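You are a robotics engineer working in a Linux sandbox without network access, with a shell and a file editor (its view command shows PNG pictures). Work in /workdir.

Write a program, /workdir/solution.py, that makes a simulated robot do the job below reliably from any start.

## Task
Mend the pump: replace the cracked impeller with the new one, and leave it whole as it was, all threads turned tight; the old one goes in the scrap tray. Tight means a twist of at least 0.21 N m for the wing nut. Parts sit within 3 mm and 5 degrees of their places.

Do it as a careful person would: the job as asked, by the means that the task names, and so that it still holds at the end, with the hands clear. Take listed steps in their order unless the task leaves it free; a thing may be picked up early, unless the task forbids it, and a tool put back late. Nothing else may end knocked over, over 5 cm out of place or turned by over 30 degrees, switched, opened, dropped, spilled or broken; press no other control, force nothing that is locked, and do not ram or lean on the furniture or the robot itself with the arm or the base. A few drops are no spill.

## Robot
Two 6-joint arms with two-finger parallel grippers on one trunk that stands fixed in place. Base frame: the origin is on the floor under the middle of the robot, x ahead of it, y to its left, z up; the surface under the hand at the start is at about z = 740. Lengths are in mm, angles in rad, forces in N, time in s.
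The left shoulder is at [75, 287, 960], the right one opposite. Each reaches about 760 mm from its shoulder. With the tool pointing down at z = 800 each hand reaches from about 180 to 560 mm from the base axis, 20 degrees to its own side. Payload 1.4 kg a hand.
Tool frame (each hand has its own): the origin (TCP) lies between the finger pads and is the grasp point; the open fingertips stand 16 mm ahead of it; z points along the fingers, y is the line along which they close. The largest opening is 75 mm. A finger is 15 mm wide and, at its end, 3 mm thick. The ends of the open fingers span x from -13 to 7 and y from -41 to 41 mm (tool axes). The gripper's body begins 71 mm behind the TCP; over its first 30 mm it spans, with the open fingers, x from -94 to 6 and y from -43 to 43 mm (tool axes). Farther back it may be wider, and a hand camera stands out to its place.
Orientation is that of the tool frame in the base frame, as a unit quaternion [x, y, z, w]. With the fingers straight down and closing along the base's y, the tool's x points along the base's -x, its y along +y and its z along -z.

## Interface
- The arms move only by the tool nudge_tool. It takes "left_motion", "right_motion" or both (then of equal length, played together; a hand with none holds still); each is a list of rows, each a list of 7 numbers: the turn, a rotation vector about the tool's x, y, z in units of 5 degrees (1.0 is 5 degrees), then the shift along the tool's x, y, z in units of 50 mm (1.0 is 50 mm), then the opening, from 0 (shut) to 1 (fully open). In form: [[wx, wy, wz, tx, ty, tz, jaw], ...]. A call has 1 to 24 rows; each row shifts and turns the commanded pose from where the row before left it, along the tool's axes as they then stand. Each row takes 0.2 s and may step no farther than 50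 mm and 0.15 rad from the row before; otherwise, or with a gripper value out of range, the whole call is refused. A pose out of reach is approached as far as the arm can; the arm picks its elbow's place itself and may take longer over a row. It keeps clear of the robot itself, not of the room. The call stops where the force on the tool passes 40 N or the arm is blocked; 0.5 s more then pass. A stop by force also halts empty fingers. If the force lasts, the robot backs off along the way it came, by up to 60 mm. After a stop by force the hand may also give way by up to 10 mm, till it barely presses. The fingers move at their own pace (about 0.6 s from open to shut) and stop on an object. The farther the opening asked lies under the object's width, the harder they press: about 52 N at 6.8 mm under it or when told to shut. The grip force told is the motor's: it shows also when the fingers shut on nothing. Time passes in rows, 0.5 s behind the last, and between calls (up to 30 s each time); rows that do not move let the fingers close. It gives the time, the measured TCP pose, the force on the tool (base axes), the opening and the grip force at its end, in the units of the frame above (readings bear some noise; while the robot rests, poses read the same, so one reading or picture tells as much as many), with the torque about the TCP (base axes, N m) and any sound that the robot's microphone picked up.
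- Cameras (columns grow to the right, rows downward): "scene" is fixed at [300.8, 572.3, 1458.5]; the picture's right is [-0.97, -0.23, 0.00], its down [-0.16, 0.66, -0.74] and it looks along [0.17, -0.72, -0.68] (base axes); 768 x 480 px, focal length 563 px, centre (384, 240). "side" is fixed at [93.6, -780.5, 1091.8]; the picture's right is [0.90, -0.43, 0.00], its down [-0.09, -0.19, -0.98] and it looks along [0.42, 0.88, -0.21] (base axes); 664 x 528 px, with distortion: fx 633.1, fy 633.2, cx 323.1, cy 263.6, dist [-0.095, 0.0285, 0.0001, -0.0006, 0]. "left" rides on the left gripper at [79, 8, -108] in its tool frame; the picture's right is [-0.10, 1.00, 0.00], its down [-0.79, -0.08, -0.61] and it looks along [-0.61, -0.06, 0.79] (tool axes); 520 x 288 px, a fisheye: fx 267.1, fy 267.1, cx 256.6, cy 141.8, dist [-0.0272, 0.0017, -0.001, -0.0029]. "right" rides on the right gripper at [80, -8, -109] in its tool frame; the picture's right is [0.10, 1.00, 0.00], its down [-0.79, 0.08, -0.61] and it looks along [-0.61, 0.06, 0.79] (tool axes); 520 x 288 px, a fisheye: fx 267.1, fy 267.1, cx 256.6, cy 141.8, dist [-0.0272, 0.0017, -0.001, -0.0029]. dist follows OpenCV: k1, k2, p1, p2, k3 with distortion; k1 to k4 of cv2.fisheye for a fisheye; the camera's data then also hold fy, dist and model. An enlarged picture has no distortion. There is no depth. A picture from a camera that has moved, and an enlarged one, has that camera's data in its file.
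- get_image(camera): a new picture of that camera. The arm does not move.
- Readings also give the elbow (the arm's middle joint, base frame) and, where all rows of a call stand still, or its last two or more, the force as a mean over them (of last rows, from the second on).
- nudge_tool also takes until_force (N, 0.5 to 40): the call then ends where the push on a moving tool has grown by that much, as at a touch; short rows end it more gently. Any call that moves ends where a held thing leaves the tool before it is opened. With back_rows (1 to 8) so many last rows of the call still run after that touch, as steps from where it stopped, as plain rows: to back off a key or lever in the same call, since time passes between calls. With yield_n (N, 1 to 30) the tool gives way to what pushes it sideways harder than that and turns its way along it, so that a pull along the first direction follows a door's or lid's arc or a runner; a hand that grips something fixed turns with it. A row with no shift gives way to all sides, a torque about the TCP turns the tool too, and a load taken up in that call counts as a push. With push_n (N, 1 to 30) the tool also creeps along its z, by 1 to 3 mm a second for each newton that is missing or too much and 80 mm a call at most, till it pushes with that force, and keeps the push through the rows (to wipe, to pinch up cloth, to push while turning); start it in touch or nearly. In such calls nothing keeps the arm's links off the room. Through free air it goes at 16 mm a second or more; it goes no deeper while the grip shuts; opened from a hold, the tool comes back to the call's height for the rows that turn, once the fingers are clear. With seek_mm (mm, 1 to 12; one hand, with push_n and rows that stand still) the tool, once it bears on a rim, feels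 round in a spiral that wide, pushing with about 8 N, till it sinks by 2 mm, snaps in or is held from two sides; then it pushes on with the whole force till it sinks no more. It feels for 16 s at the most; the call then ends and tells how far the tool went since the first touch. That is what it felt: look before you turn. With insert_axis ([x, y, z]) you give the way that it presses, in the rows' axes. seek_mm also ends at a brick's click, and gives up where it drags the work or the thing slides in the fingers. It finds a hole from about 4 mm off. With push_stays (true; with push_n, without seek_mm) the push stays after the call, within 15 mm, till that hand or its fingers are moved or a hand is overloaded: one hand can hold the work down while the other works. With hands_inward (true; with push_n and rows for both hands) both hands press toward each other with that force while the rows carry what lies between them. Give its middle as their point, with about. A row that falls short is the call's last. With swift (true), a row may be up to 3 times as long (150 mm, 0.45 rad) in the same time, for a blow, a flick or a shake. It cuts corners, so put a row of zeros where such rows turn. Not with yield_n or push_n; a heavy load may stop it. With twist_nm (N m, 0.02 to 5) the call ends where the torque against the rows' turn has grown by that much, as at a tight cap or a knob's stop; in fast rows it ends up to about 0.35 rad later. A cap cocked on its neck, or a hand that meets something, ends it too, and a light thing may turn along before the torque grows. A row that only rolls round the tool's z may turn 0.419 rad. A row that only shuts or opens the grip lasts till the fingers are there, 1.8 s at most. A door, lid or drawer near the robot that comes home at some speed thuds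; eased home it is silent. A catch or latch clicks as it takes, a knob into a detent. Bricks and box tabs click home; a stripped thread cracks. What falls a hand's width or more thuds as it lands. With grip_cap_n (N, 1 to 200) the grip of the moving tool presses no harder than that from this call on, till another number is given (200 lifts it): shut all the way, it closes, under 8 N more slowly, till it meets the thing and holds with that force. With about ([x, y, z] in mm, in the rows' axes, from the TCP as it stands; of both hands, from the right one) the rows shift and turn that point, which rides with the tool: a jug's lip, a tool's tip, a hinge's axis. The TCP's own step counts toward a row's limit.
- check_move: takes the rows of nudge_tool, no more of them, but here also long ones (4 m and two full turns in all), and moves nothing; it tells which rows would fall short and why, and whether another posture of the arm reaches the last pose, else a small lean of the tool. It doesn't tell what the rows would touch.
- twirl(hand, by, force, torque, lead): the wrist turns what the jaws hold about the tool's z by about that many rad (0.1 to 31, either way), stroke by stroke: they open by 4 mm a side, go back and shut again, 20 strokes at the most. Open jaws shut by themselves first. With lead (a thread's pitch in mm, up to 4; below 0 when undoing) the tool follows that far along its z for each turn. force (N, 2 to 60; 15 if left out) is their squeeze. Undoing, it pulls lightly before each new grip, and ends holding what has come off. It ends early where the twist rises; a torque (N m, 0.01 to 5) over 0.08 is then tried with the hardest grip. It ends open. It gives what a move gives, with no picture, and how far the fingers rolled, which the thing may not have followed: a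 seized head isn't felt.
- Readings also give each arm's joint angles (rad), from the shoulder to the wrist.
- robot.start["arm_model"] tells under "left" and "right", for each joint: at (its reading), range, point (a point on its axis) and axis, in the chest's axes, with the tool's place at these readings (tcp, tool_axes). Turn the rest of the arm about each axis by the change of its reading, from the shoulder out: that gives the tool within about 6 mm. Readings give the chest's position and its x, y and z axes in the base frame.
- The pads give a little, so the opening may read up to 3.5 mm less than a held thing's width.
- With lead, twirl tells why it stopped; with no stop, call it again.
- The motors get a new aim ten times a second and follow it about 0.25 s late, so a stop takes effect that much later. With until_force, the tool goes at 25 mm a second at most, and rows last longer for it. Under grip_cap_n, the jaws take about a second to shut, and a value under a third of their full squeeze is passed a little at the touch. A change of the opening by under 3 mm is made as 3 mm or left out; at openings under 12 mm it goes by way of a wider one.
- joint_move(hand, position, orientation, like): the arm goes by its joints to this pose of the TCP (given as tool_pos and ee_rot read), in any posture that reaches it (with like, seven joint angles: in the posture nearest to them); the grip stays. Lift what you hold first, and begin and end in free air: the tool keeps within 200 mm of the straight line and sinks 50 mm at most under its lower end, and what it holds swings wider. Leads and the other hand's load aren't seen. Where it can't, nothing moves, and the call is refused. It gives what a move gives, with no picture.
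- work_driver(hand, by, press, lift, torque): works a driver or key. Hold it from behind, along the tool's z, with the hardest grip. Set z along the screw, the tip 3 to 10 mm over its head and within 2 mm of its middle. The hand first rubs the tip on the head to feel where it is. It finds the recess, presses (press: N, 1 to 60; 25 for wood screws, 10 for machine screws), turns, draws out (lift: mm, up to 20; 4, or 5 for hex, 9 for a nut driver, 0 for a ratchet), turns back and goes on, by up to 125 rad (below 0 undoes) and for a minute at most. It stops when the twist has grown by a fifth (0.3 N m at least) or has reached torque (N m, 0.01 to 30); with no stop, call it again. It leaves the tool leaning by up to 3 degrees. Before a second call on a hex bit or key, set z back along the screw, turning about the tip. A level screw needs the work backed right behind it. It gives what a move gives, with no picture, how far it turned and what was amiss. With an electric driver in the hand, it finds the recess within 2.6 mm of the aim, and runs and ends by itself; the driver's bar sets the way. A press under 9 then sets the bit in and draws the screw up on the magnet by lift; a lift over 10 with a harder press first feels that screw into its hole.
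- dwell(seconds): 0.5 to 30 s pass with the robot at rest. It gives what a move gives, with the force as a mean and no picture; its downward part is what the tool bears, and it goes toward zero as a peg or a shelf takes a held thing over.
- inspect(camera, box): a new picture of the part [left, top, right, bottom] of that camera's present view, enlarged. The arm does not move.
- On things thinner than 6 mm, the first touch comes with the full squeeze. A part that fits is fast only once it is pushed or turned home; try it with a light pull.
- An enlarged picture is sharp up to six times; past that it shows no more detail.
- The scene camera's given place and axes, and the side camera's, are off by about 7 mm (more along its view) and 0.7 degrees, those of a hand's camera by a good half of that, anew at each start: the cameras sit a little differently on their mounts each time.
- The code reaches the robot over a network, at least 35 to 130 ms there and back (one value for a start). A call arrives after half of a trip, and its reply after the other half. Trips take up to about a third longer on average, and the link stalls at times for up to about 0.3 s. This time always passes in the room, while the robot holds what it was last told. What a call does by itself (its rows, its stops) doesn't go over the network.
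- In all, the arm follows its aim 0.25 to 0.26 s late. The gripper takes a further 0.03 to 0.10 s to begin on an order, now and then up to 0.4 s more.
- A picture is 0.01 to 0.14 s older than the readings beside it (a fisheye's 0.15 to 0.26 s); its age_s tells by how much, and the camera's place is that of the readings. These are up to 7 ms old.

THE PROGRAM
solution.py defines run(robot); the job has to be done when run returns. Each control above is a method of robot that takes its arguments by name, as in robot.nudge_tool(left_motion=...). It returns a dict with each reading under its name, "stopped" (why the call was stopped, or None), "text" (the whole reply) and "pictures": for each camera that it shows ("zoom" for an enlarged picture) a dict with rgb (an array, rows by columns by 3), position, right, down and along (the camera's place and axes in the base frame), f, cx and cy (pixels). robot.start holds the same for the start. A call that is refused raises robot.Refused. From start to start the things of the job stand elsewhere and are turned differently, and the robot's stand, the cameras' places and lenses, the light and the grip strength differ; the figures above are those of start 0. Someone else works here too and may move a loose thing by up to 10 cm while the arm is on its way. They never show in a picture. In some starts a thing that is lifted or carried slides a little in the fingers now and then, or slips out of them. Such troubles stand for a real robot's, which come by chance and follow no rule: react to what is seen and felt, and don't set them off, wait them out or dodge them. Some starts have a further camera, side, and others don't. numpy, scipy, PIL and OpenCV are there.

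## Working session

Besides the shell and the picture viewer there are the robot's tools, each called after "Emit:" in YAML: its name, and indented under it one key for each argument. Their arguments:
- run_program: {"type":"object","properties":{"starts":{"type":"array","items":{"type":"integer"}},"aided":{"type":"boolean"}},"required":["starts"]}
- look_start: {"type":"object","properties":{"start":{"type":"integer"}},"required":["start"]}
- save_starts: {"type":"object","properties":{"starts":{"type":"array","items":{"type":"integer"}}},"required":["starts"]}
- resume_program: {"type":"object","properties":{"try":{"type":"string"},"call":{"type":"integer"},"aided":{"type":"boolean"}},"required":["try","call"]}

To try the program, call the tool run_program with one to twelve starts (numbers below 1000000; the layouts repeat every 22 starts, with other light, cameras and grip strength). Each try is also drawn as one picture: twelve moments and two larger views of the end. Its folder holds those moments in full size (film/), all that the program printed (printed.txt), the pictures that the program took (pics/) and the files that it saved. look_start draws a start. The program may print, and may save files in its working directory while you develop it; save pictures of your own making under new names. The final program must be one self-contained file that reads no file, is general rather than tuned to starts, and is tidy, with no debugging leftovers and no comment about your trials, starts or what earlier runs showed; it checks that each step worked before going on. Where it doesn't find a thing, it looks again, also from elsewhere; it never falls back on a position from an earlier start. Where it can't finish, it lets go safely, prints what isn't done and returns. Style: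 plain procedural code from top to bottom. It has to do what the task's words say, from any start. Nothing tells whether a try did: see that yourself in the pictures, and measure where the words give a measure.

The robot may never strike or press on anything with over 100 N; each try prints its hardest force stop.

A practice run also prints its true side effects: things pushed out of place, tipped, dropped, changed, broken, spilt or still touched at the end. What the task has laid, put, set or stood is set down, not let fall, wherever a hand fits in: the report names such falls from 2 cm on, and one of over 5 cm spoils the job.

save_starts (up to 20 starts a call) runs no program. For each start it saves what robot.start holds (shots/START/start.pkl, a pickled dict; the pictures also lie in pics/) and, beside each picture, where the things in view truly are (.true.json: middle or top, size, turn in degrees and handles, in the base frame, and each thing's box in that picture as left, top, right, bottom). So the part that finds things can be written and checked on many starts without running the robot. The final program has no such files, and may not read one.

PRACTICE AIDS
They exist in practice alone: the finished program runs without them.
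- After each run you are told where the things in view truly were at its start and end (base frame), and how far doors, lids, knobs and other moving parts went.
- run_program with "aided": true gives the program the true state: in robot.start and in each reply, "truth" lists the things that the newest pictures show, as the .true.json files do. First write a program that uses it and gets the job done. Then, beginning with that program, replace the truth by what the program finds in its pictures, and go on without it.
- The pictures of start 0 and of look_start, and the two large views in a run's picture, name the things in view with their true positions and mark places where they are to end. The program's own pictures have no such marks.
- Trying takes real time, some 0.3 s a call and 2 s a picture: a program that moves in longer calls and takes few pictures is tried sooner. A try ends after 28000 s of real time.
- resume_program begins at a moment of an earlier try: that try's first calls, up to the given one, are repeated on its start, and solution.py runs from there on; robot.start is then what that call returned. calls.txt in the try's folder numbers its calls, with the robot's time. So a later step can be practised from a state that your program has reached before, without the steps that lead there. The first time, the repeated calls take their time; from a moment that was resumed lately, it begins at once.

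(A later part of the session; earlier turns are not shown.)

```bash
cd /workdir; cat src/e_look.py src/f_plan.py src/g_handle.py
```

```text
# ---------------------------------------------------------------- looking

SURE = 0.45  # the share of a thing's edges that must be found in a picture
FAINT = 0.34  # the same for a shiny nut that mirrors the mat


def aim_picture(picture):
    """Give a hand's picture the camera's pose and the hand's shapes, by the present error model."""
    hand = picture['of']
    tool = tool_pose(hand, picture['q'])
    picture['pose'] = tool @ ARM[hand]['mount']
    picture['hand'] = placed(hand_shapes(picture['gap']), tool)
    return picture


def snap(hand, window=None):
    arm = ARM[hand]
    if window is None:
        picture = dict(JOB['robot'].get_image(camera=hand)['pictures'][hand], blur=0.8)
    else:
        picture = dict(JOB['robot'].inspect(camera=hand, box=[int(edge) for edge in window])['pictures']['zoom'], blur=1.0)
    q = refined(hand, arm['q'], camera_frame(picture) @ inv(arm['told_mount']))
    picture.update(of=hand, q=q, gap=arm['gap'])
    return aim_picture(picture)


def zoom(hand, point, radius):
    """An enlarged picture of what lies within radius of a point."""
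    lens = JOB['robot'].start['pictures'][hand]
    seen = apply(inv(tool_pose(hand) @ ARM[hand]['mount']), point)
    half = int(np.clip(lens['f'] * radius / np.linalg.norm(seen), 35, 130))
    column, row = np.clip(project(lens, seen), half, np.array(lens['rgb'].shape[1::-1]) - half).astype(int)
    return snap(hand, [column - half, row - half, column + half, row + half])


def calibrate(hand):
    """Find where the hand's camera truly sits, from the dark fingers' outlines at three openings."""
    arm = ARM[hand]
    move(hand, inv(JOB['stand']) @ at(330, SIDE[hand] * 250, 900) @ pointing(0, 0))
    pictures = []
    for gap, window in ((15, (200, 50, 320, 170)), (38, (200, 50, 320, 170)), (75, (170, 20, 350, 200))):
        jaws(hand, gap, 5)
        pictures.append(snap(hand, window))
    shift = np.eye(4)
    for reach in (40, 30, 20, 12, 8, 6, 4, 3, 3):
        found = []
        for picture in pictures:
            picture['pose'] = arm['told_mount']
            shapes, eye = placed(finger_shapes(picture['gap']), shift), picture['pose'][:3, 3]
            points, pixels, normals = model_edges(picture, shapes, np.eye(4), [], 4)
            before, after = (hidden(shapes, eye, apply(picture['pose'], 400 * rays_of(picture, pixels + s * normals)), 0) for s in (-1.5, 1.5))
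            keep = (before != after) & (apply(inv(shift), points)[:, 2] > -33)
            points, pixels, normals = points[keep], pixels[keep], (normals * np.where(before, 1, -1)[:, None])[keep]
            found.append((edge_rates(picture, points, pixels, normals, eye), *nearest_edges(picture, pixels, normals, reach, True)))
        rates, distances, weights = (np.concatenate(column) for column in zip(*found))
        step, _ = robust_step(rates, distances, weights, reach, np.diag([3.0 ** -2] * 3 + [0.005 ** -2] * 3), offset(shift @ at(*eye), at(*eye)))
        shift = bump(at(*eye), step) @ inv(at(*eye)) @ shift
    arm['mount'] = inv(shift) @ arm['told_mount']
    move(hand, at(z=70) @ tool_pose(hand))


def held_pose(hand):
    return tool_pose(hand) @ ARM[hand]['grasp']


def held_shapes(hand):
    """The held part in its own frame, as far as the fingers squash it."""
    arm = ARM[hand]
    across = arm['grasp'][1, :3]
    return placed(PARTS[arm['holds']]['solids'], frame(np.eye(3) - arm['squash'] * np.outer(across, across)))


def part_shapes(names):
    return [body for name in names if name in PLACE for body in placed(PARTS[name]['solids'], PLACE[name])] + \
        [body for hand in HANDS if ARM[hand]['holds'] in names for body in placed(held_shapes(hand), held_pose(hand))]


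def all_but(*names):
    return BODY + part_shapes([name for name in PARTS if name not in names])


def seated(name, within=3.0):
    """Whether a part is known to be at its place on the pump."""
    return name in PLACE and np.linalg.norm(offset(PLACE[name], PARTS[name]['seat'])[:3]) < within and tilt_of(PLACE[name]) < 4


def over_seat(name, pose, margin=0.0):
    """Whether a part at pose is down on its shaft or studs, or within margin of touching them."""
    return 'seat' in PARTS[name] and np.linalg.norm(offset(pose, PARTS[name]['seat'])[:2]) < 8 and pose[2, 3] < PARTS[name]['meets'] + margin


def on_pump(name):
    return name in PLACE and over_seat(name, PLACE[name], 3)


def standing(name):
    """Whether a part stands upright on the mat, the base plate or the tray's floor."""
    return tilt_of(PLACE[name]) < 8 and PLACE[name][2, 3] < PLATE + 8


def pump_shapes():
    """The pump and its cover, whose edges count only if it is seated. A missing cover may well lie on top."""
    cover = part_shapes(['cover']) or placed(COVER['solids'], at(z=SEAT))
    return BODY + [dict(body, outlined=seated('cover', 1.5)) for body in cover]


def bearings(pictures, doubt, guess=np.eye(4)):
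    """Fit the pump to a hand's pictures and learn from it where the tool truly is. Tells whether that worked."""
    hand, q = pictures[0]['of'], pictures[0]['q']
    pivot = at(z=SEAT)
    shapes, others = placed(pump_shapes(), inv(pivot)), part_shapes([name for name in PARTS if name != 'cover'])
    spread = np.diag([1, 1, 1, 0.005, 0.005, 0.005]) * doubt
    pose = hunt(pictures[0], shapes, guess @ pivot, spread, others, int(400 * doubt))
    pose, share, _ = fit(pictures[:1], shapes, pose, 2.5 * spread, others, (5, 4, 3), guess @ pivot)
    if share < SURE:
        return False
    pose, _, covariance = fit(pictures, shapes, pose, 2.5 * spread, others, (8, 6, 4, 3), guess @ pivot)
    tool = pivot @ inv(pose) @ tool_pose(hand, q)
    carry = lever(tool[:3, 3] - pivot[:3, 3])
    learn(hand, q, tool, carry @ covariance @ carry.T)
    for picture in pictures:
        aim_picture(picture)
    return True


def look(hand, name, pose):
    """An enlarged picture of a part at pose, after taking bearings from the pump."""
    part = PARTS[name]
    pictures = [snap(hand), zoom(hand, apply(pose, [0, 0, part['height'] / 2]), 1.1 * part['radius'] + 14)]
    if not bearings(pictures, 2.5) and np.hypot(*pose[:2, 3]) < 80 and not bearings(pictures, 8):
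        raise Trouble('the pump is not where it was')
    return pictures[1]


def match(picture, solids, pose, spread, others):
    """The pose near the expected one at which solids fit the picture best, and the share of their edges found."""
    fits = [fit([picture], solids, start, spread, others, expected=pose) for start in (pose, hunt(picture, solids, pose, spread, others, 1500))]
    return max(fits, key=lambda found: found[1])[:2]


def spot(hand, name, spread=(3, 3, 1.5, 0.01, 0.01, 0.1)):
    """Look at a part where it is thought to be and correct its place. Tells whether it is there."""
    picture = look(hand, name, PLACE[name])
    pose, share = match(picture, PARTS[name]['solids'], PLACE[name], np.diag(spread), all_but(name))
    there = share > (FAINT if name in NUTS and not on_pump(name) else SURE)
    if there:
        PLACE[name] = pose
    return there


def examine(hand):
    """Measure how the held part sits in the fingers. Tells whether that worked."""
    arm = ARM[hand]
    name = arm['holds']
    picture = look(hand, name, held_pose(hand))
    tool, others = tool_pose(hand, picture['q']), all_but(name)
    expected = tool @ arm['grasp']
    axes = lever(expected[:3, 3] - tool[:3, 3]) @ np.kron(np.eye(2), tool[:3, :3])
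    for slid in (1, 3):
        spread, found = axes @ np.diag([2 * slid, 0.7, 2 * slid, 0.02, 0.06 * slid, 0.04]), []
        for arm['squash'] in (arm['squash'], *PARTS[name]['squashes']):
            found.append((*match(picture, held_shapes(hand), expected, spread, others), arm['squash']))
            if found[0][1] > 0.6:
                break
        pose, share, arm['squash'] = max(found, key=lambda fitted: fitted[1])
        if share > 0.9 * SURE:
            arm['grasp'] = inv(tool) @ pose
            return True
    return False


# ---------------------------------------------------------------- planning

OVER_ALL = 870.0  # a height that clears the whole pump
TRUNK = 140.0  # how far ahead of its axis the robot's own body ends
GRIPPER = np.vstack([np.mgrid[-94:7:20, -43:44:17.2, -101:-70:30].reshape(3, -1).T,  # its body, its camera and the wrist
                     np.mgrid[40:101:15, -28:29:14, -128:-87:20].reshape(3, -1).T, *(ring(75, z, -56, count=20) for z in (-135, -170, -205))])


def grip_on(name, heading, lean):
    """The tool's pose in the frame of an upright part."""
    return at(z=PARTS[name]['grip_at']) @ pointing(heading, lean) @ at(2, 0, -7)


def opening_for(name):
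    return PARTS[name]['gaps'][1] + 12


def raised(pose, height):
    return at(z=max(height - pose[2, 3], 0)) @ pose


def posture(hand, tool):
    """The joint angles for a tool pose with the elbow up, or None."""
    heading = heading_to(hand, tool)
    roll = wrap(yaw_of(tool) - heading)
    swivel, wrist = SIDE[hand] * np.radians([-heading - yaw_of(JOB['stand']), roll])
    return joints_for(hand, tool, np.array([swivel, 0.7, 1.2, 1.0, 1.57, wrist])) if abs(roll) < 135 else None


def clearance(points, solids):
    """How far the points stay from the mat and from the solids, up to 30 mm."""
    least = min(points[:, 2].min() - MAT, 30)
    for body in solids:
        near = points[((points - body['middle']) ** 2).sum(1) < (body['radius'] + 30) ** 2]
        if len(near) and body['filled']:
            least = min(least, (near @ body['planes'][:, :3].T + body['planes'][:, 3]).max(1).min())
    return least


def ease(hand, tool, name, obstacles):
    """How well a hand can work on a part at this tool pose and lift it from there; below 0 it can't."""
    free = min(room(hand, posture(hand, tool)), (apply(JOB['stand'] @ tool, GRIPPER)[:, 0].min() - TRUNK) / 200, 0.3)
    if free > 0:
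        free = min(free, room(hand, posture(hand, raised(tool, OVER_ALL + PARTS[name]['height'] + 10))))
    if free > 0:
        fingers = apply(tool, edge_points(finger_shapes(opening_for(name)), 4))
        fingers = np.vstack([fingers + [0, 0, rise] for rise in (0, 20, 40)])
        free = min(free, (clearance(fingers, obstacles) + 2) / 10, (clearance(apply(tool, GRIPPER), obstacles) - 10) / 60)
    return free - 0.06


def best_way(name, targets):
    """The hand and the grip with which a part is best taken and brought to one of the targets, or None."""
    obstacles, ways = all_but(name), []
    leans = PARTS[name]['fitting_leans'] if over_seat(name, targets[0]) else LEANS
    for hand, heading, lean in product(HANDS, PARTS[name]['headings'], leans):
        grip = grip_on(name, heading, lean)
        first = ease(hand, PLACE[name] @ grip, name, obstacles) if tilt_of(PLACE[name]) < 25 else -1
        both = min(first, max(ease(hand, target @ grip, name, obstacles) for target in targets)) if first > 0 else first
        if both > 0:
            twist = abs(wrap(yaw_of(PLACE[name] @ grip) - heading_to(hand, PLACE[name])))
            ways.append((both - 0.005 * abs(lean - 15) - 0.0003 * twist, hand, grip))
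    return max(ways, key=lambda way: way[0])[1:] if ways else None


def rescue_way(name):
    """A hand and a grip for a part that lies, leans or stands hard by something, as much from its top as can be, or None."""
    part, obstacles, own = PARTS[name], all_but(name), part_shapes([name])
    points, grips = np.r_[GRIPPER, edge_points(finger_shapes(part['gaps'][1] + 6), 8)], []
    for heading, askew, slant, lower, back in product(part['headings'], (0, -12, 12, -24, 24), range(-104, 105, 8), (0, 3, 6), (7, 10, 13)):
        grip = at(z=part['grip_at'] - lower) @ pointing(heading + askew, slant) @ at(2, 0, -back)
        _, sideways, upward = PLACE[name][2, :3] @ grip[:3, :3]
        if upward < -0.64:
            grips.append((max(abs(slant), 20) + abs(askew) * (name in NUTS) + 3 * back + 2 * abs(lower - 3) + 40 * abs(sideways), grip))
    grips = [grip for _, grip in sorted(grips, key=lambda entry: entry[0])]
    for wanted, grip, hand in product((0.06, 0.0), grips, HANDS):
        tool = PLACE[name] @ grip
        if clearance(apply(tool, points), own) > -1 and ease(hand, tool, name, obstacles) > wanted:
            return hand, grip
    return None


def alike(name, pose):
    """The poses in which a part is as good as at pose."""
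    return [pose @ at(yaw=yaw) for yaw in range(0, 360, PARTS[name]['symmetry'])]


def best_target(hand, targets):
    """The one of the targets to which the hand brings what it holds most easily."""
    name, grip = ARM[hand]['holds'], inv(ARM[hand]['grasp'])
    obstacles = all_but(name)
    eases = [ease(hand, target @ grip, name, obstacles) for target in targets]
    if max(eases) < -0.02:
        raise Trouble('the %s cannot be brought there as it is held' % name)
    turns = [abs(wrap(yaw_of(target) - yaw_of(held_pose(hand)))) for target in targets]
    return targets[np.argmax(np.array(eases) - 0.0001 * np.array(turns))]


def travel(hand, goal, gap=None):
    """Go up, across and down to goal, no higher than the things on the way call for."""
    arm, start = ARM[hand], tool_pose(hand)
    first, last = (heading_to(hand, pose) + wrap(yaw_of(pose) - heading_to(hand, pose)) for pose in (start, goal))
    middle = bump(start, np.r_[(goal[:3, 3] - start[:3, 3]) / 2, 0, 0, np.radians(last - first) / 2])
    points = np.r_[GRIPPER, edge_points(finger_shapes(max(arm['gap'], gap or 0)), 3)]
    if arm['holds']:
        points = np.r_[points, apply(arm['grasp'], edge_points(held_shapes(hand), 1)[::3])]
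    obstacles = all_but(arm['holds'])
    for height in np.arange(min(start[2, 3], goal[2, 3]), 1000, 8):
        corners = [raised(pose, height) for pose in (start, middle, goal)]
        across = [corners[0], *line(*corners[:2]), *line(*corners[1:])]
        if all(apply(pose, points)[:, 2].min() > MAT + 48 and clearance(apply(pose, points), obstacles) > 14 for pose in across):
            break
    if follow(hand, line(start, corners[0], 20) + across):
        raise Trouble('something is in the %s hand\'s way' % hand)
    settle(hand)
    move(hand, goal, gap)


def rest(hand):
    """Take a hand up and back to its own side."""
    goal = inv(JOB['stand']) @ at(260, SIDE[hand] * 370, 990) @ pointing(0, 0)
    if np.linalg.norm(offset(goal, tool_pose(hand))[:3]) > 60:
        travel(hand, goal)


def make_way(hand):
    rest(other_than(hand))


def nearest_hand(place):
    return min(HANDS, key=lambda hand: np.linalg.norm(place[:2] - shoulder(hand)))


def other_than(hand):
    return HANDS[1 - HANDS.index(hand)]


# ---------------------------------------------------------------- handling

GENTLE = 6  # N: a squeeze that leaves the bore of a rubber part round enough for its shaft


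def grip_point(name):
    return np.array([0, 0, PARTS[name]['grip_at']])


def pinch(hand, name):
    """Shut the fingers on a part and check that it is between them."""
    narrow, wide = PARTS[name]['gaps']
    jaws(hand, 0, 1, grip_cap_n=200)
    if not narrow < ARM[hand]['gap'] < wide:
        jaws(hand, 0, 4)
    if not narrow < ARM[hand]['gap'] < wide:
        raise Trouble('the fingers did not close on the %s' % name)


def hold(hand, name):
    """Note that a pinched part now goes with the hand."""
    grasp = inv(tool_pose(hand)) @ PLACE.pop(name)
    grasp[1, 3] -= apply(grasp, grip_point(name))[1]
    ARM[hand].update(holds=name, grasp=grasp, squash=0.0, load=PARTS[name]['weight'])


def let_go(hand):
    """Ease off, open the fingers and lift the hand clear of the part."""
    arm = ARM[hand]
    arm['load'] = 0.0
    play(hand, [aim_for(hand, arm['q'])] * 3)
    jaws(hand, opening_for(release(hand)), 1)
    move(hand, at(z=40) @ tool_pose(hand), stride=12)


def reach_for(hand, name, grip):
    """Bring the open fingers round a part, with looks at it from ever closer by."""
    make_way(hand)
    travel(hand, at(z=55) @ PLACE[name] @ grip, opening_for(name))
    for height in (24, 10):
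        if not (spot(hand, name) if standing(name) or seated(name) else spot(hand, name, (3, 3, 3, 0.05, 0.05, 0.08))):
            raise Trouble('the %s is not where it was' % name)
        move(hand, at(z=height) @ PLACE[name] @ grip, stride=8)
    for _ in range(5):
        move(hand, PLACE[name] @ grip, stride=4)
        if abs(offset(PLACE[name] @ grip, tool_pose(hand))[:3]).max() < 1.7:
            break


def carry_to(hand, pose, stride=25.0):
    move(hand, pose @ inv(ARM[hand]['grasp']), stride=stride)


def bear_to(hand, poses, press=0.0):
    """Lead the held part through poses at which it may be in touch with something."""
    return follow(hand, [pose @ inv(ARM[hand]['grasp']) for pose in poses], press=press)


def height_of(hand):
    return held_pose(hand)[2, 3]


def set_down(hand, pose):
    """Lower the held part till it stands at pose, and let go of it."""
    carry_to(hand, at(z=14) @ pose, 10)
    bear_to(hand, line(held_pose(hand), at(z=-7) @ pose, 4))
    if height_of(hand) > pose[2, 3] + 4:
        bear_to(hand, [at(z=-2) @ pose], 3)
    if height_of(hand) > pose[2, 3] + 5:
        raise Trouble('something is in the way of the %s' % ARM[hand]['holds'])
    let_go(hand)


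def touch_down(hand):
    """Lower the held part till it rests on whatever is below it."""
    pose = held_pose(hand)
    while height_of(hand) < pose[2, 3] + 6 and pose[2, 3] > MAT - 20:
        pose = at(z=-5) @ pose
        bear_to(hand, [pose])


def push_on(hand, seat, most):
    """Push the held part down as far as it goes, with a slight wiggle and no more force than it takes."""
    part = PARTS[ARM[hand]['holds']]
    force = 2
    while force <= most:
        before = height_of(hand)
        below = raised(seat, before - 4)
        wiggle = [at(np.cos(a), np.sin(a)) @ below @ at(yaw=part['wiggle'] * np.sin(a)) for a in np.arange(6) * np.pi / 3]
        if bear_to(hand, (wiggle if before > part['meets'] - 4 and force < 12 else []) + [below], force):
            return
        went = before - height_of(hand)
        if went < 3 and height_of(hand) < seat[2, 3] - 0.15 * force:
            most = min(most, force + 4 * (force < 26))
        force += 4 if went < 3 else -2 if went > 10 and force > 2 else 0
    bear_to(hand, [raised(seat, height_of(hand) + 0.25 * most - 2)] * 2, 1)


def miss_of(hand, meeting):
    """How far the held part is off its shaft or studs, seen from above. While it rests on them its height is known."""
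    foot, eye = held_pose(hand)[:3, 3], (tool_pose(hand) @ ARM[hand]['mount'])[:3, 3]
    if abs(foot[2] - meeting[2, 3]) < 2.5:
        foot = foot + (foot - eye) * np.clip(meeting[2, 3] - foot[2], -1, 1.5) / (foot[2] - eye[2])
    return foot[:2] - meeting[:2, 3]


def enter(hand, seat):
    """Put the held part on its shaft or studs: touch down, see how far off it is, and touch down nearer."""
    arm, name = ARM[hand], ARM[hand]['holds']
    part = PARTS[name]
    meeting, rubber = raised(seat, part['meets']), len(part['squashes']) > 0
    travel(hand, at(z=28) @ meeting @ inv(arm['grasp']))
    if rubber:
        jaws(hand, 0, 5, grip_cap_n=GENTLE)
    if not examine(hand):
        raise Trouble('the %s does not sit in the fingers as it should' % name)
    carry_to(hand, at(z=18) @ meeting, 5)
    shift = np.zeros(2)
    for aside in [(0, 0)] * 5 + [*ring(1.5, 0, count=6)[:, :2]] + [(0, 0)] * 3:
        carry_to(hand, at(z=9) @ meeting, 5)
        bear_to(hand, [at(*(shift + aside), z) @ meeting for z in np.linspace(7, -7, 7)])
        if not examine(hand):
            raise Trouble('the %s does not sit in the fingers as it should' % name)
        miss = miss_of(hand, meeting) - aside
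        if np.linalg.norm(miss) < 2.2 or height_of(hand) < meeting[2, 3] - 4:
            push_on(hand, at(*aside) @ seat, 6)
            if rubber and height_of(hand) < meeting[2, 3] - 3:
                jaws(hand, 0, 3, grip_cap_n=200)
                push_on(hand, at(*aside) @ seat, part['push'])
            if height_of(hand) < meeting[2, 3] - 5:
                return
        shift -= 0.8 * miss
    raise Trouble('the %s does not go on' % name)


def pull_off(hand):
    """Draw the held part straight up off its shaft or studs, with no more force than it takes. Tells whether it came."""
    part = PARTS[ARM[hand]['holds']]
    seat = at(*part['seat'][:3, 3], yaw_of(held_pose(hand)))
    force = 2
    while height_of(hand) < part['meets'] + 2 + 0.3 * force:
        before = height_of(hand)
        if force > part['pull'] or bear_to(hand, [raised(seat, before + rise) for rise in (3, 6)], -force):
            bear_to(hand, [raised(seat, height_of(hand) - 0.25 * force)] * 2)
            return False
        went = height_of(hand) - before
        force += 3 if went < 3 else -2 if went > 8 and force > 2 else 0
    return True
```

```bash
cd /workdir; cat src/h_find.py
```

```text
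# ---------------------------------------------------------------- finding

CELL = 3.0
GRID = np.mgrid[-450:451:CELL, -450:451:CELL].transpose(1, 2, 0)
AROUND = ((0, 0), (-110, 0), (110, 0), (0, 210), (0, -210), (-110, 210), (-110, -210), (110, 210), (110, -210))


def ground(places):
    """The height of what a thing would rest on at these places: the mat, the pump's base plate or the tray's floor."""
    heights = np.where((abs(places) < (65, 85)).all(-1), PLATE, MAT)
    if 'tray' in PLACE:
        inside = (abs((places - PLACE['tray'][:2, 3]) @ PLACE['tray'][:2, :2]) < (48, 58)).all(-1)
        heights = np.where(inside, MAT + 4, heights)
    return heights


def hull_of(cells):
    filled = np.uint8(cells)
    if cells.any():
        cv2.fillConvexPoly(filled, cv2.convexHull(cv2.findNonZero(filled)), 1)
    return filled > 0


def plan_view(picture, others):
    """Cell by cell, where a picture shows the bare mat, and where it shows something unknown on the board."""
    heights = ground(GRID) if others else np.full(GRID.shape[:2], MAT)
    points = np.dstack([GRID, heights + 0.5])
    eye = picture['pose'][:3, 3]
    pixels, shown = in_view(picture, apply(inv(picture['pose']), points))
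    shown &= np.linalg.norm(points - eye, axis=2) < 2.2 * (eye[2] - MAT)
    shown[shown] = ~hidden([*others, *picture['hand']], eye, points[shown])
    smooth = shown & (cv2.remap(contrast(picture), pixels.astype(np.float32), None, cv2.INTER_LINEAR) < 0.3)
    plain = ndimage.binary_erosion(smooth & (heights == MAT) & (abs(warmth(picture, pixels)) < 0.6))
    patches, _ = ndimage.label(plain)
    bare = plain & (patches == np.bincount(patches[plain], 1 / (100 ** 2 + (GRID[plain] ** 2).sum(1)), 1).argmax())
    clear = bare | ndimage.binary_erosion(smooth & (heights > MAT), iterations=2)
    steps = ndimage.morphological_gradient(heights, 3) > 0
    return bare, ndimage.binary_erosion(shown & hull_of(bare | (heights > MAT)), iterations=2) & ~ndimage.binary_dilation(clear) & ~steps


def islands(picture, part, others):
    """The places where a picture shows something about as large as a part on the mat, the clearest first."""
    unknown = plan_view(picture, others)[1].astype(np.float32)
    inner, outer = (cv2.GaussianBlur(unknown, (0, 0), width * part['radius'] / CELL) for width in (0.5, 1.2))
    excess = inner - 0.8 * outer
    peaks = (excess == cv2.dilate(excess, np.ones((9, 9)))) & (excess > 0.1)
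    eye = picture['pose'][:3, 3]
    return (GRID[peaks] + (eye[:2] - GRID[peaks]) * 0.35 * part['height'] / (eye[2] - MAT))[np.argsort(-excess[peaks])][:4]


def recognise(picture, part, poses, slack, others, doubt=1):
    """The best fit of a part within about slack of one of the poses, however turned, and the share of its edges found."""
    rough, fine = np.diag([slack, slack, 2, 0.01, 0.01, 0.17]), np.diag([3, 3, 1, 0.005, 0.005, 0.05]) * doubt
    starts = [hunt(picture, part['solids'], bump(pose, np.radians([0, 0, 0, 0, 0, yaw])), rough, others)
              for pose in poses for yaw in range(0, part['symmetry'], 30)]
    return max((fit([picture], part['solids'], start, fine, others, (6, 4, 3, 3))[:2] for start in starts), key=lambda found: found[1])


def clues(picture, part, others, last):
    """Points near which a picture shows edges that nothing known accounts for: the clearest and those near the last place first.
    A part that was last over the pump may also lie on its top."""
    eye, points = picture['pose'][:3, 3], np.dstack([GRID, ground(GRID) + 1])
    pixels, shown = in_view(picture, apply(inv(picture['pose']), points))
    shown[shown] = ~hidden(picture['hand'], eye, points[shown], -3)
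    weights = 1.0 * (shown & ndimage.binary_erosion(hull_of(JOB['bare']), iterations=3))
    weights[shown] = np.where(hidden(others, eye, points[shown]), 0.4, weights[shown])
    strange = np.float32(np.clip((contrast(picture) - 0.15) / 0.25, 0, 1) * ~known_edges(picture, others).any(0))
    strange = cv2.remap(cv2.GaussianBlur(strange, (0, 0), 1.5), pixels.astype(np.float32), None, cv2.INTER_LINEAR)
    heat = cv2.GaussianBlur(strange * weights, (0, 0), 0.5 * part['radius'] / CELL)
    peaks = (heat == ndimage.maximum_filter(heat, int(1.4 * part['radius'] / CELL))) & (heat > 0.03)
    found = []
    for foot, clearness in zip(points[peaks], heat[peaks]):
        sight = np.linspace(foot, eye, 80, endpoint=False)
        point = sight[np.argmin(hidden(others, eye, sight, -0.3 * part['radius']) | (sight[:, 2] < foot[2] + 0.3 * part['radius']))]
        found.append((clearness / (1 + ((point[:2] - last) ** 2).sum() / 130 ** 2), point))
    on_top = [np.r_[last, SEAT + 20]] if np.hypot(*last) < 70 else []
    return [point for _, point in sorted(found, key=lambda clue: -clue[0])[:6]] + on_top


def merit_of(picture, solids, pose, others, spacing):
    """Grows with the edges of solids at pose that a picture bears out, and falls with those that it doesn't."""
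    _, pixels, normals = model_edges(picture, solids, pose, [*others, *picture['hand']], spacing)
    if len(pixels) < 12:
        return 0.0
    distances, weights = nearest_edges(picture, pixels, normals, 3)
    return (weights * (abs(distances) < 1.2) - 0.3) @ balance(normals)


def recognise_anyhow(picture, part, point, others):
    """The merits and poses of fits of a part that stands, leans or lies near a point."""
    camera, radius, middle = picture['pose'], part['radius'], at(z=part['height'] / 2)
    solids, sight = placed(part['solids'], inv(middle)), camera[:3, 3] - point
    scale = 28 * np.linalg.norm(sight) / radius / picture['f']
    small = sketch(picture, others, scale)
    steps = radius * np.mgrid[-1:1.01:0.08, -1:1.01:0.08].reshape(2, -1).T @ np.c_[camera[:3, :2].T, np.zeros((2, 3))]
    rotations = [at(yaw=yaw)[:3, :3] for yaw in range(0, part['symmetry'], 10)]
    rotations += [rotation for rotation in Rotation.random(14 * part['symmetry'], random_state=0).as_matrix() if tilt_of(rotation) < part['topples']]
    corners, starts = edge_points(solids, 1), []
    for rotation in rotations:
        sunk = max(ground(point[:2]) - point[2] - (corners @ rotation[2]).min(), 0)
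        pose = frame(rotation, point + sight * sunk / sight[2])
        edges = model_edges(small, solids, pose, picture['hand'], 4)
        if len(edges[0]) > 12:
            marks = (scores(small, edges, point, steps) - 0.1) @ balance(edges[2])
            starts.append((marks.max(), bump(pose, steps[marks.argmax()])))
    spread, fits = np.kron(np.eye(2), camera[:3, :3]) * [0.06 * radius, 0.06 * radius, 10, 0.12, 0.12, 0.12], []
    for _, pose in sorted(starts, key=lambda start: -start[0])[:30]:
        pose = fit([small], solids, hunt(small, solids, pose, spread, others, 300), spread, others, (3, 3, 2))[0]
        pose = fit([picture], solids, pose, spread, others)[0]
        fits.append((merit_of(picture, solids, pose, others, 2 / scale), pose @ inv(middle)))
    return fits


def lookout(hand, place):
    """A picture from where the hand's camera sees a place on the mat well clear of the fingers."""
    ahead = at(*shoulder(hand), 965, heading_to(hand, at(*place)))
    distance = np.linalg.norm(place - shoulder(hand))
    out = np.clip(distance - 110, 230, 410)
    make_way(hand)
    travel(hand, ahead @ at(out) @ pointing(0, np.clip(np.degrees(np.arctan2(distance - out + 100, 300)) - 19, -10, 30)), 75)
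    return snap(hand)


def anchor(pose):
    """Move the pump's frame to where the pump was seen."""
    shift = at(*pose[:2, 3], 0, wrap(yaw_of(pose), 180))
    JOB['stand'] = JOB['stand'] @ shift
    JOB['bare'] = np.zeros(GRID.shape[:2], bool)
    for name in PLACE:
        if not on_pump(name):
            PLACE[name] = inv(shift) @ PLACE[name]


def find_pump(hand):
    """Look for the pump till the hand has its bearings from it."""
    pump = dict(solids=placed(pump_shapes(), at(z=-MAT)), radius=95, height=100, symmetry=180)
    for place in AROUND:
        picture = lookout(hand, np.array(place))
        fits = [recognise(picture, pump, [at(*island, MAT)], 26, [], 6) for island in [(0, 0), *islands(picture, pump, [])]]
        pose, share = max(fits, key=lambda found: found[1])
        if share > 0.38:
            if 'bare' not in JOB or ARM[hand]['sightings'] and np.linalg.norm(offset(pose, at(z=MAT))[[0, 1, 5]] * [1, 1, 100]) > 8:
                before = JOB['stand']
                anchor(pose)
                pose = inv(JOB['stand']) @ before @ pose
            pose = at(*pose[:3, 3]) @ at(yaw=wrap(yaw_of(pose), 180))
            if bearings([aim_picture(picture), zoom(hand, apply(pose, [0, 0, 55]), 110)], 8, pose @ at(z=-MAT)):
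                return
    raise Trouble('the pump is nowhere to be seen')


def grounded(picture, name, pose):
    """A pose, slid along the line of sight till the part rests on the ground if it is that near it, and upright if it all but is."""
    pose = at(*pose[:3, 3], yaw_of(pose)) if tilt_of(pose) < 4 else pose
    points = apply(pose, edge_points(PARTS[name]['solids'], 1))
    sight = picture['pose'][:3, 3] - pose[:3, 3]
    over = points[:, 2].min() - ground(points[points[:, 2] < points[:, 2].min() + 1, :2].mean(0))
    return at(*(-sight * over / sight[2])) @ pose if abs(over) < 7 else pose


def plausible(picture, name, pose):
    """Whether a part at pose would rest on something and be clear of all else, and the picture shows its colour there."""
    part, others = PARTS[name], all_but(name)
    middles = apply(pose, [body['middle'] for body in part['solids'] if body['filled']])
    pixels, shown = in_view(picture, apply(inv(picture['pose']), middles))
    shown &= ~hidden([*others, *picture['hand']], picture['pose'][:3, 3], middles)
    apart = all(np.linalg.norm(offset(pose, there)[:3]) > 0.9 * min(part['radius'], PARTS[other]['radius'])
                for other, there in PLACE.items() if other not in (name, 'tray'))
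    points = apply(pose, edge_points(part['solids'], 3))
    rests = clearance(points, others) < 11 and points[:, 2].min() > MAT - 11
    return apart and rests and shown.mean() > 0.4 and part['warmth'][0] < np.median(warmth(picture, pixels[shown])) < part['warmth'][1]


def scan(hand, place, names):
    """Look over the mat round a place: note where it is bare, and where those of the named parts are that are missing."""
    picture = lookout(hand, place)
    bearings([picture], 4)
    for name in names:
        part = PARTS[name]
        for island in [] if name in PLACE else islands(picture, part, all_but(name)):
            close = zoom(hand, [*island, MAT + part['height'] / 2], 1.4 * part['radius'] + 20)
            pose, share = recognise(close, part, [at(*island, ground(island))], 0.25 * part['radius'] + 2, all_but(name))
            if share > part.get('sure', SURE) and plausible(close, name, pose):
                PLACE[name] = grounded(close, name, pose)
                break
    JOB['bare'] |= plan_view(picture, all_but())[0]
    return picture


def comb(picture, name, last):
    """Search all that a hand's picture shows for a loose part, however it lies, and note its place if it is there."""
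    part, others, best = PARTS[name], all_but(name), 6.5
    for point in clues(picture, part, others, last):
        close = zoom(picture['of'], point, 1.9 * part['radius'] + 14)
        for merit, pose in recognise_anyhow(close, part, point, others):
            if merit > best and tilt_of(pose) < part['topples'] + 3 and plausible(close, name, pose):
                best, PLACE[name] = merit, grounded(close, name, pose)
        if best > 13:
            break


def find_on_pump(hand, name):
    """Tells whether a part is on its shaft or studs, and notes how it sits there."""
    part = PARTS[name]
    poses = [at(z=rise) @ part['seat'] for rise in part['stops']]
    pose, share = recognise(look(hand, name, poses[len(poses) // 2]), part, poses, 1.5, all_but(name))
    if share > SURE:
        PLACE[name] = pose
    return share > SURE


def find(name):
    """Look for a part from ever more places round where it was last seen."""
    last = PLACE.pop(name, np.eye(4))[:2, 3]
    for step in AROUND:
        place = np.clip(last + step, (-130, -330), (130, 330))
        hand = nearest_hand(place)
        picture = scan(hand, place, ['tray'])
        if name != 'tray':
            comb(picture, name, last)
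            if on_pump(name) or name not in PLACE and np.hypot(*place) < 100:
                find_on_pump(hand, name)
        if name in PLACE:
            return
    raise Trouble('the %s is nowhere to be seen' % name)


def survey():
    """Take bearings with both hands, map the mat and find the new impeller and the tray."""
    for hand in HANDS:
        find_pump(hand)
        for x, y in ((0, 0), (0, 200), (-130, 280)):
            scan(hand, np.array([x, SIDE[hand] * y]), ['tray', 'new impeller'])
    for name in ('tray', 'new impeller'):
        if name not in PLACE:
            find(name)
```

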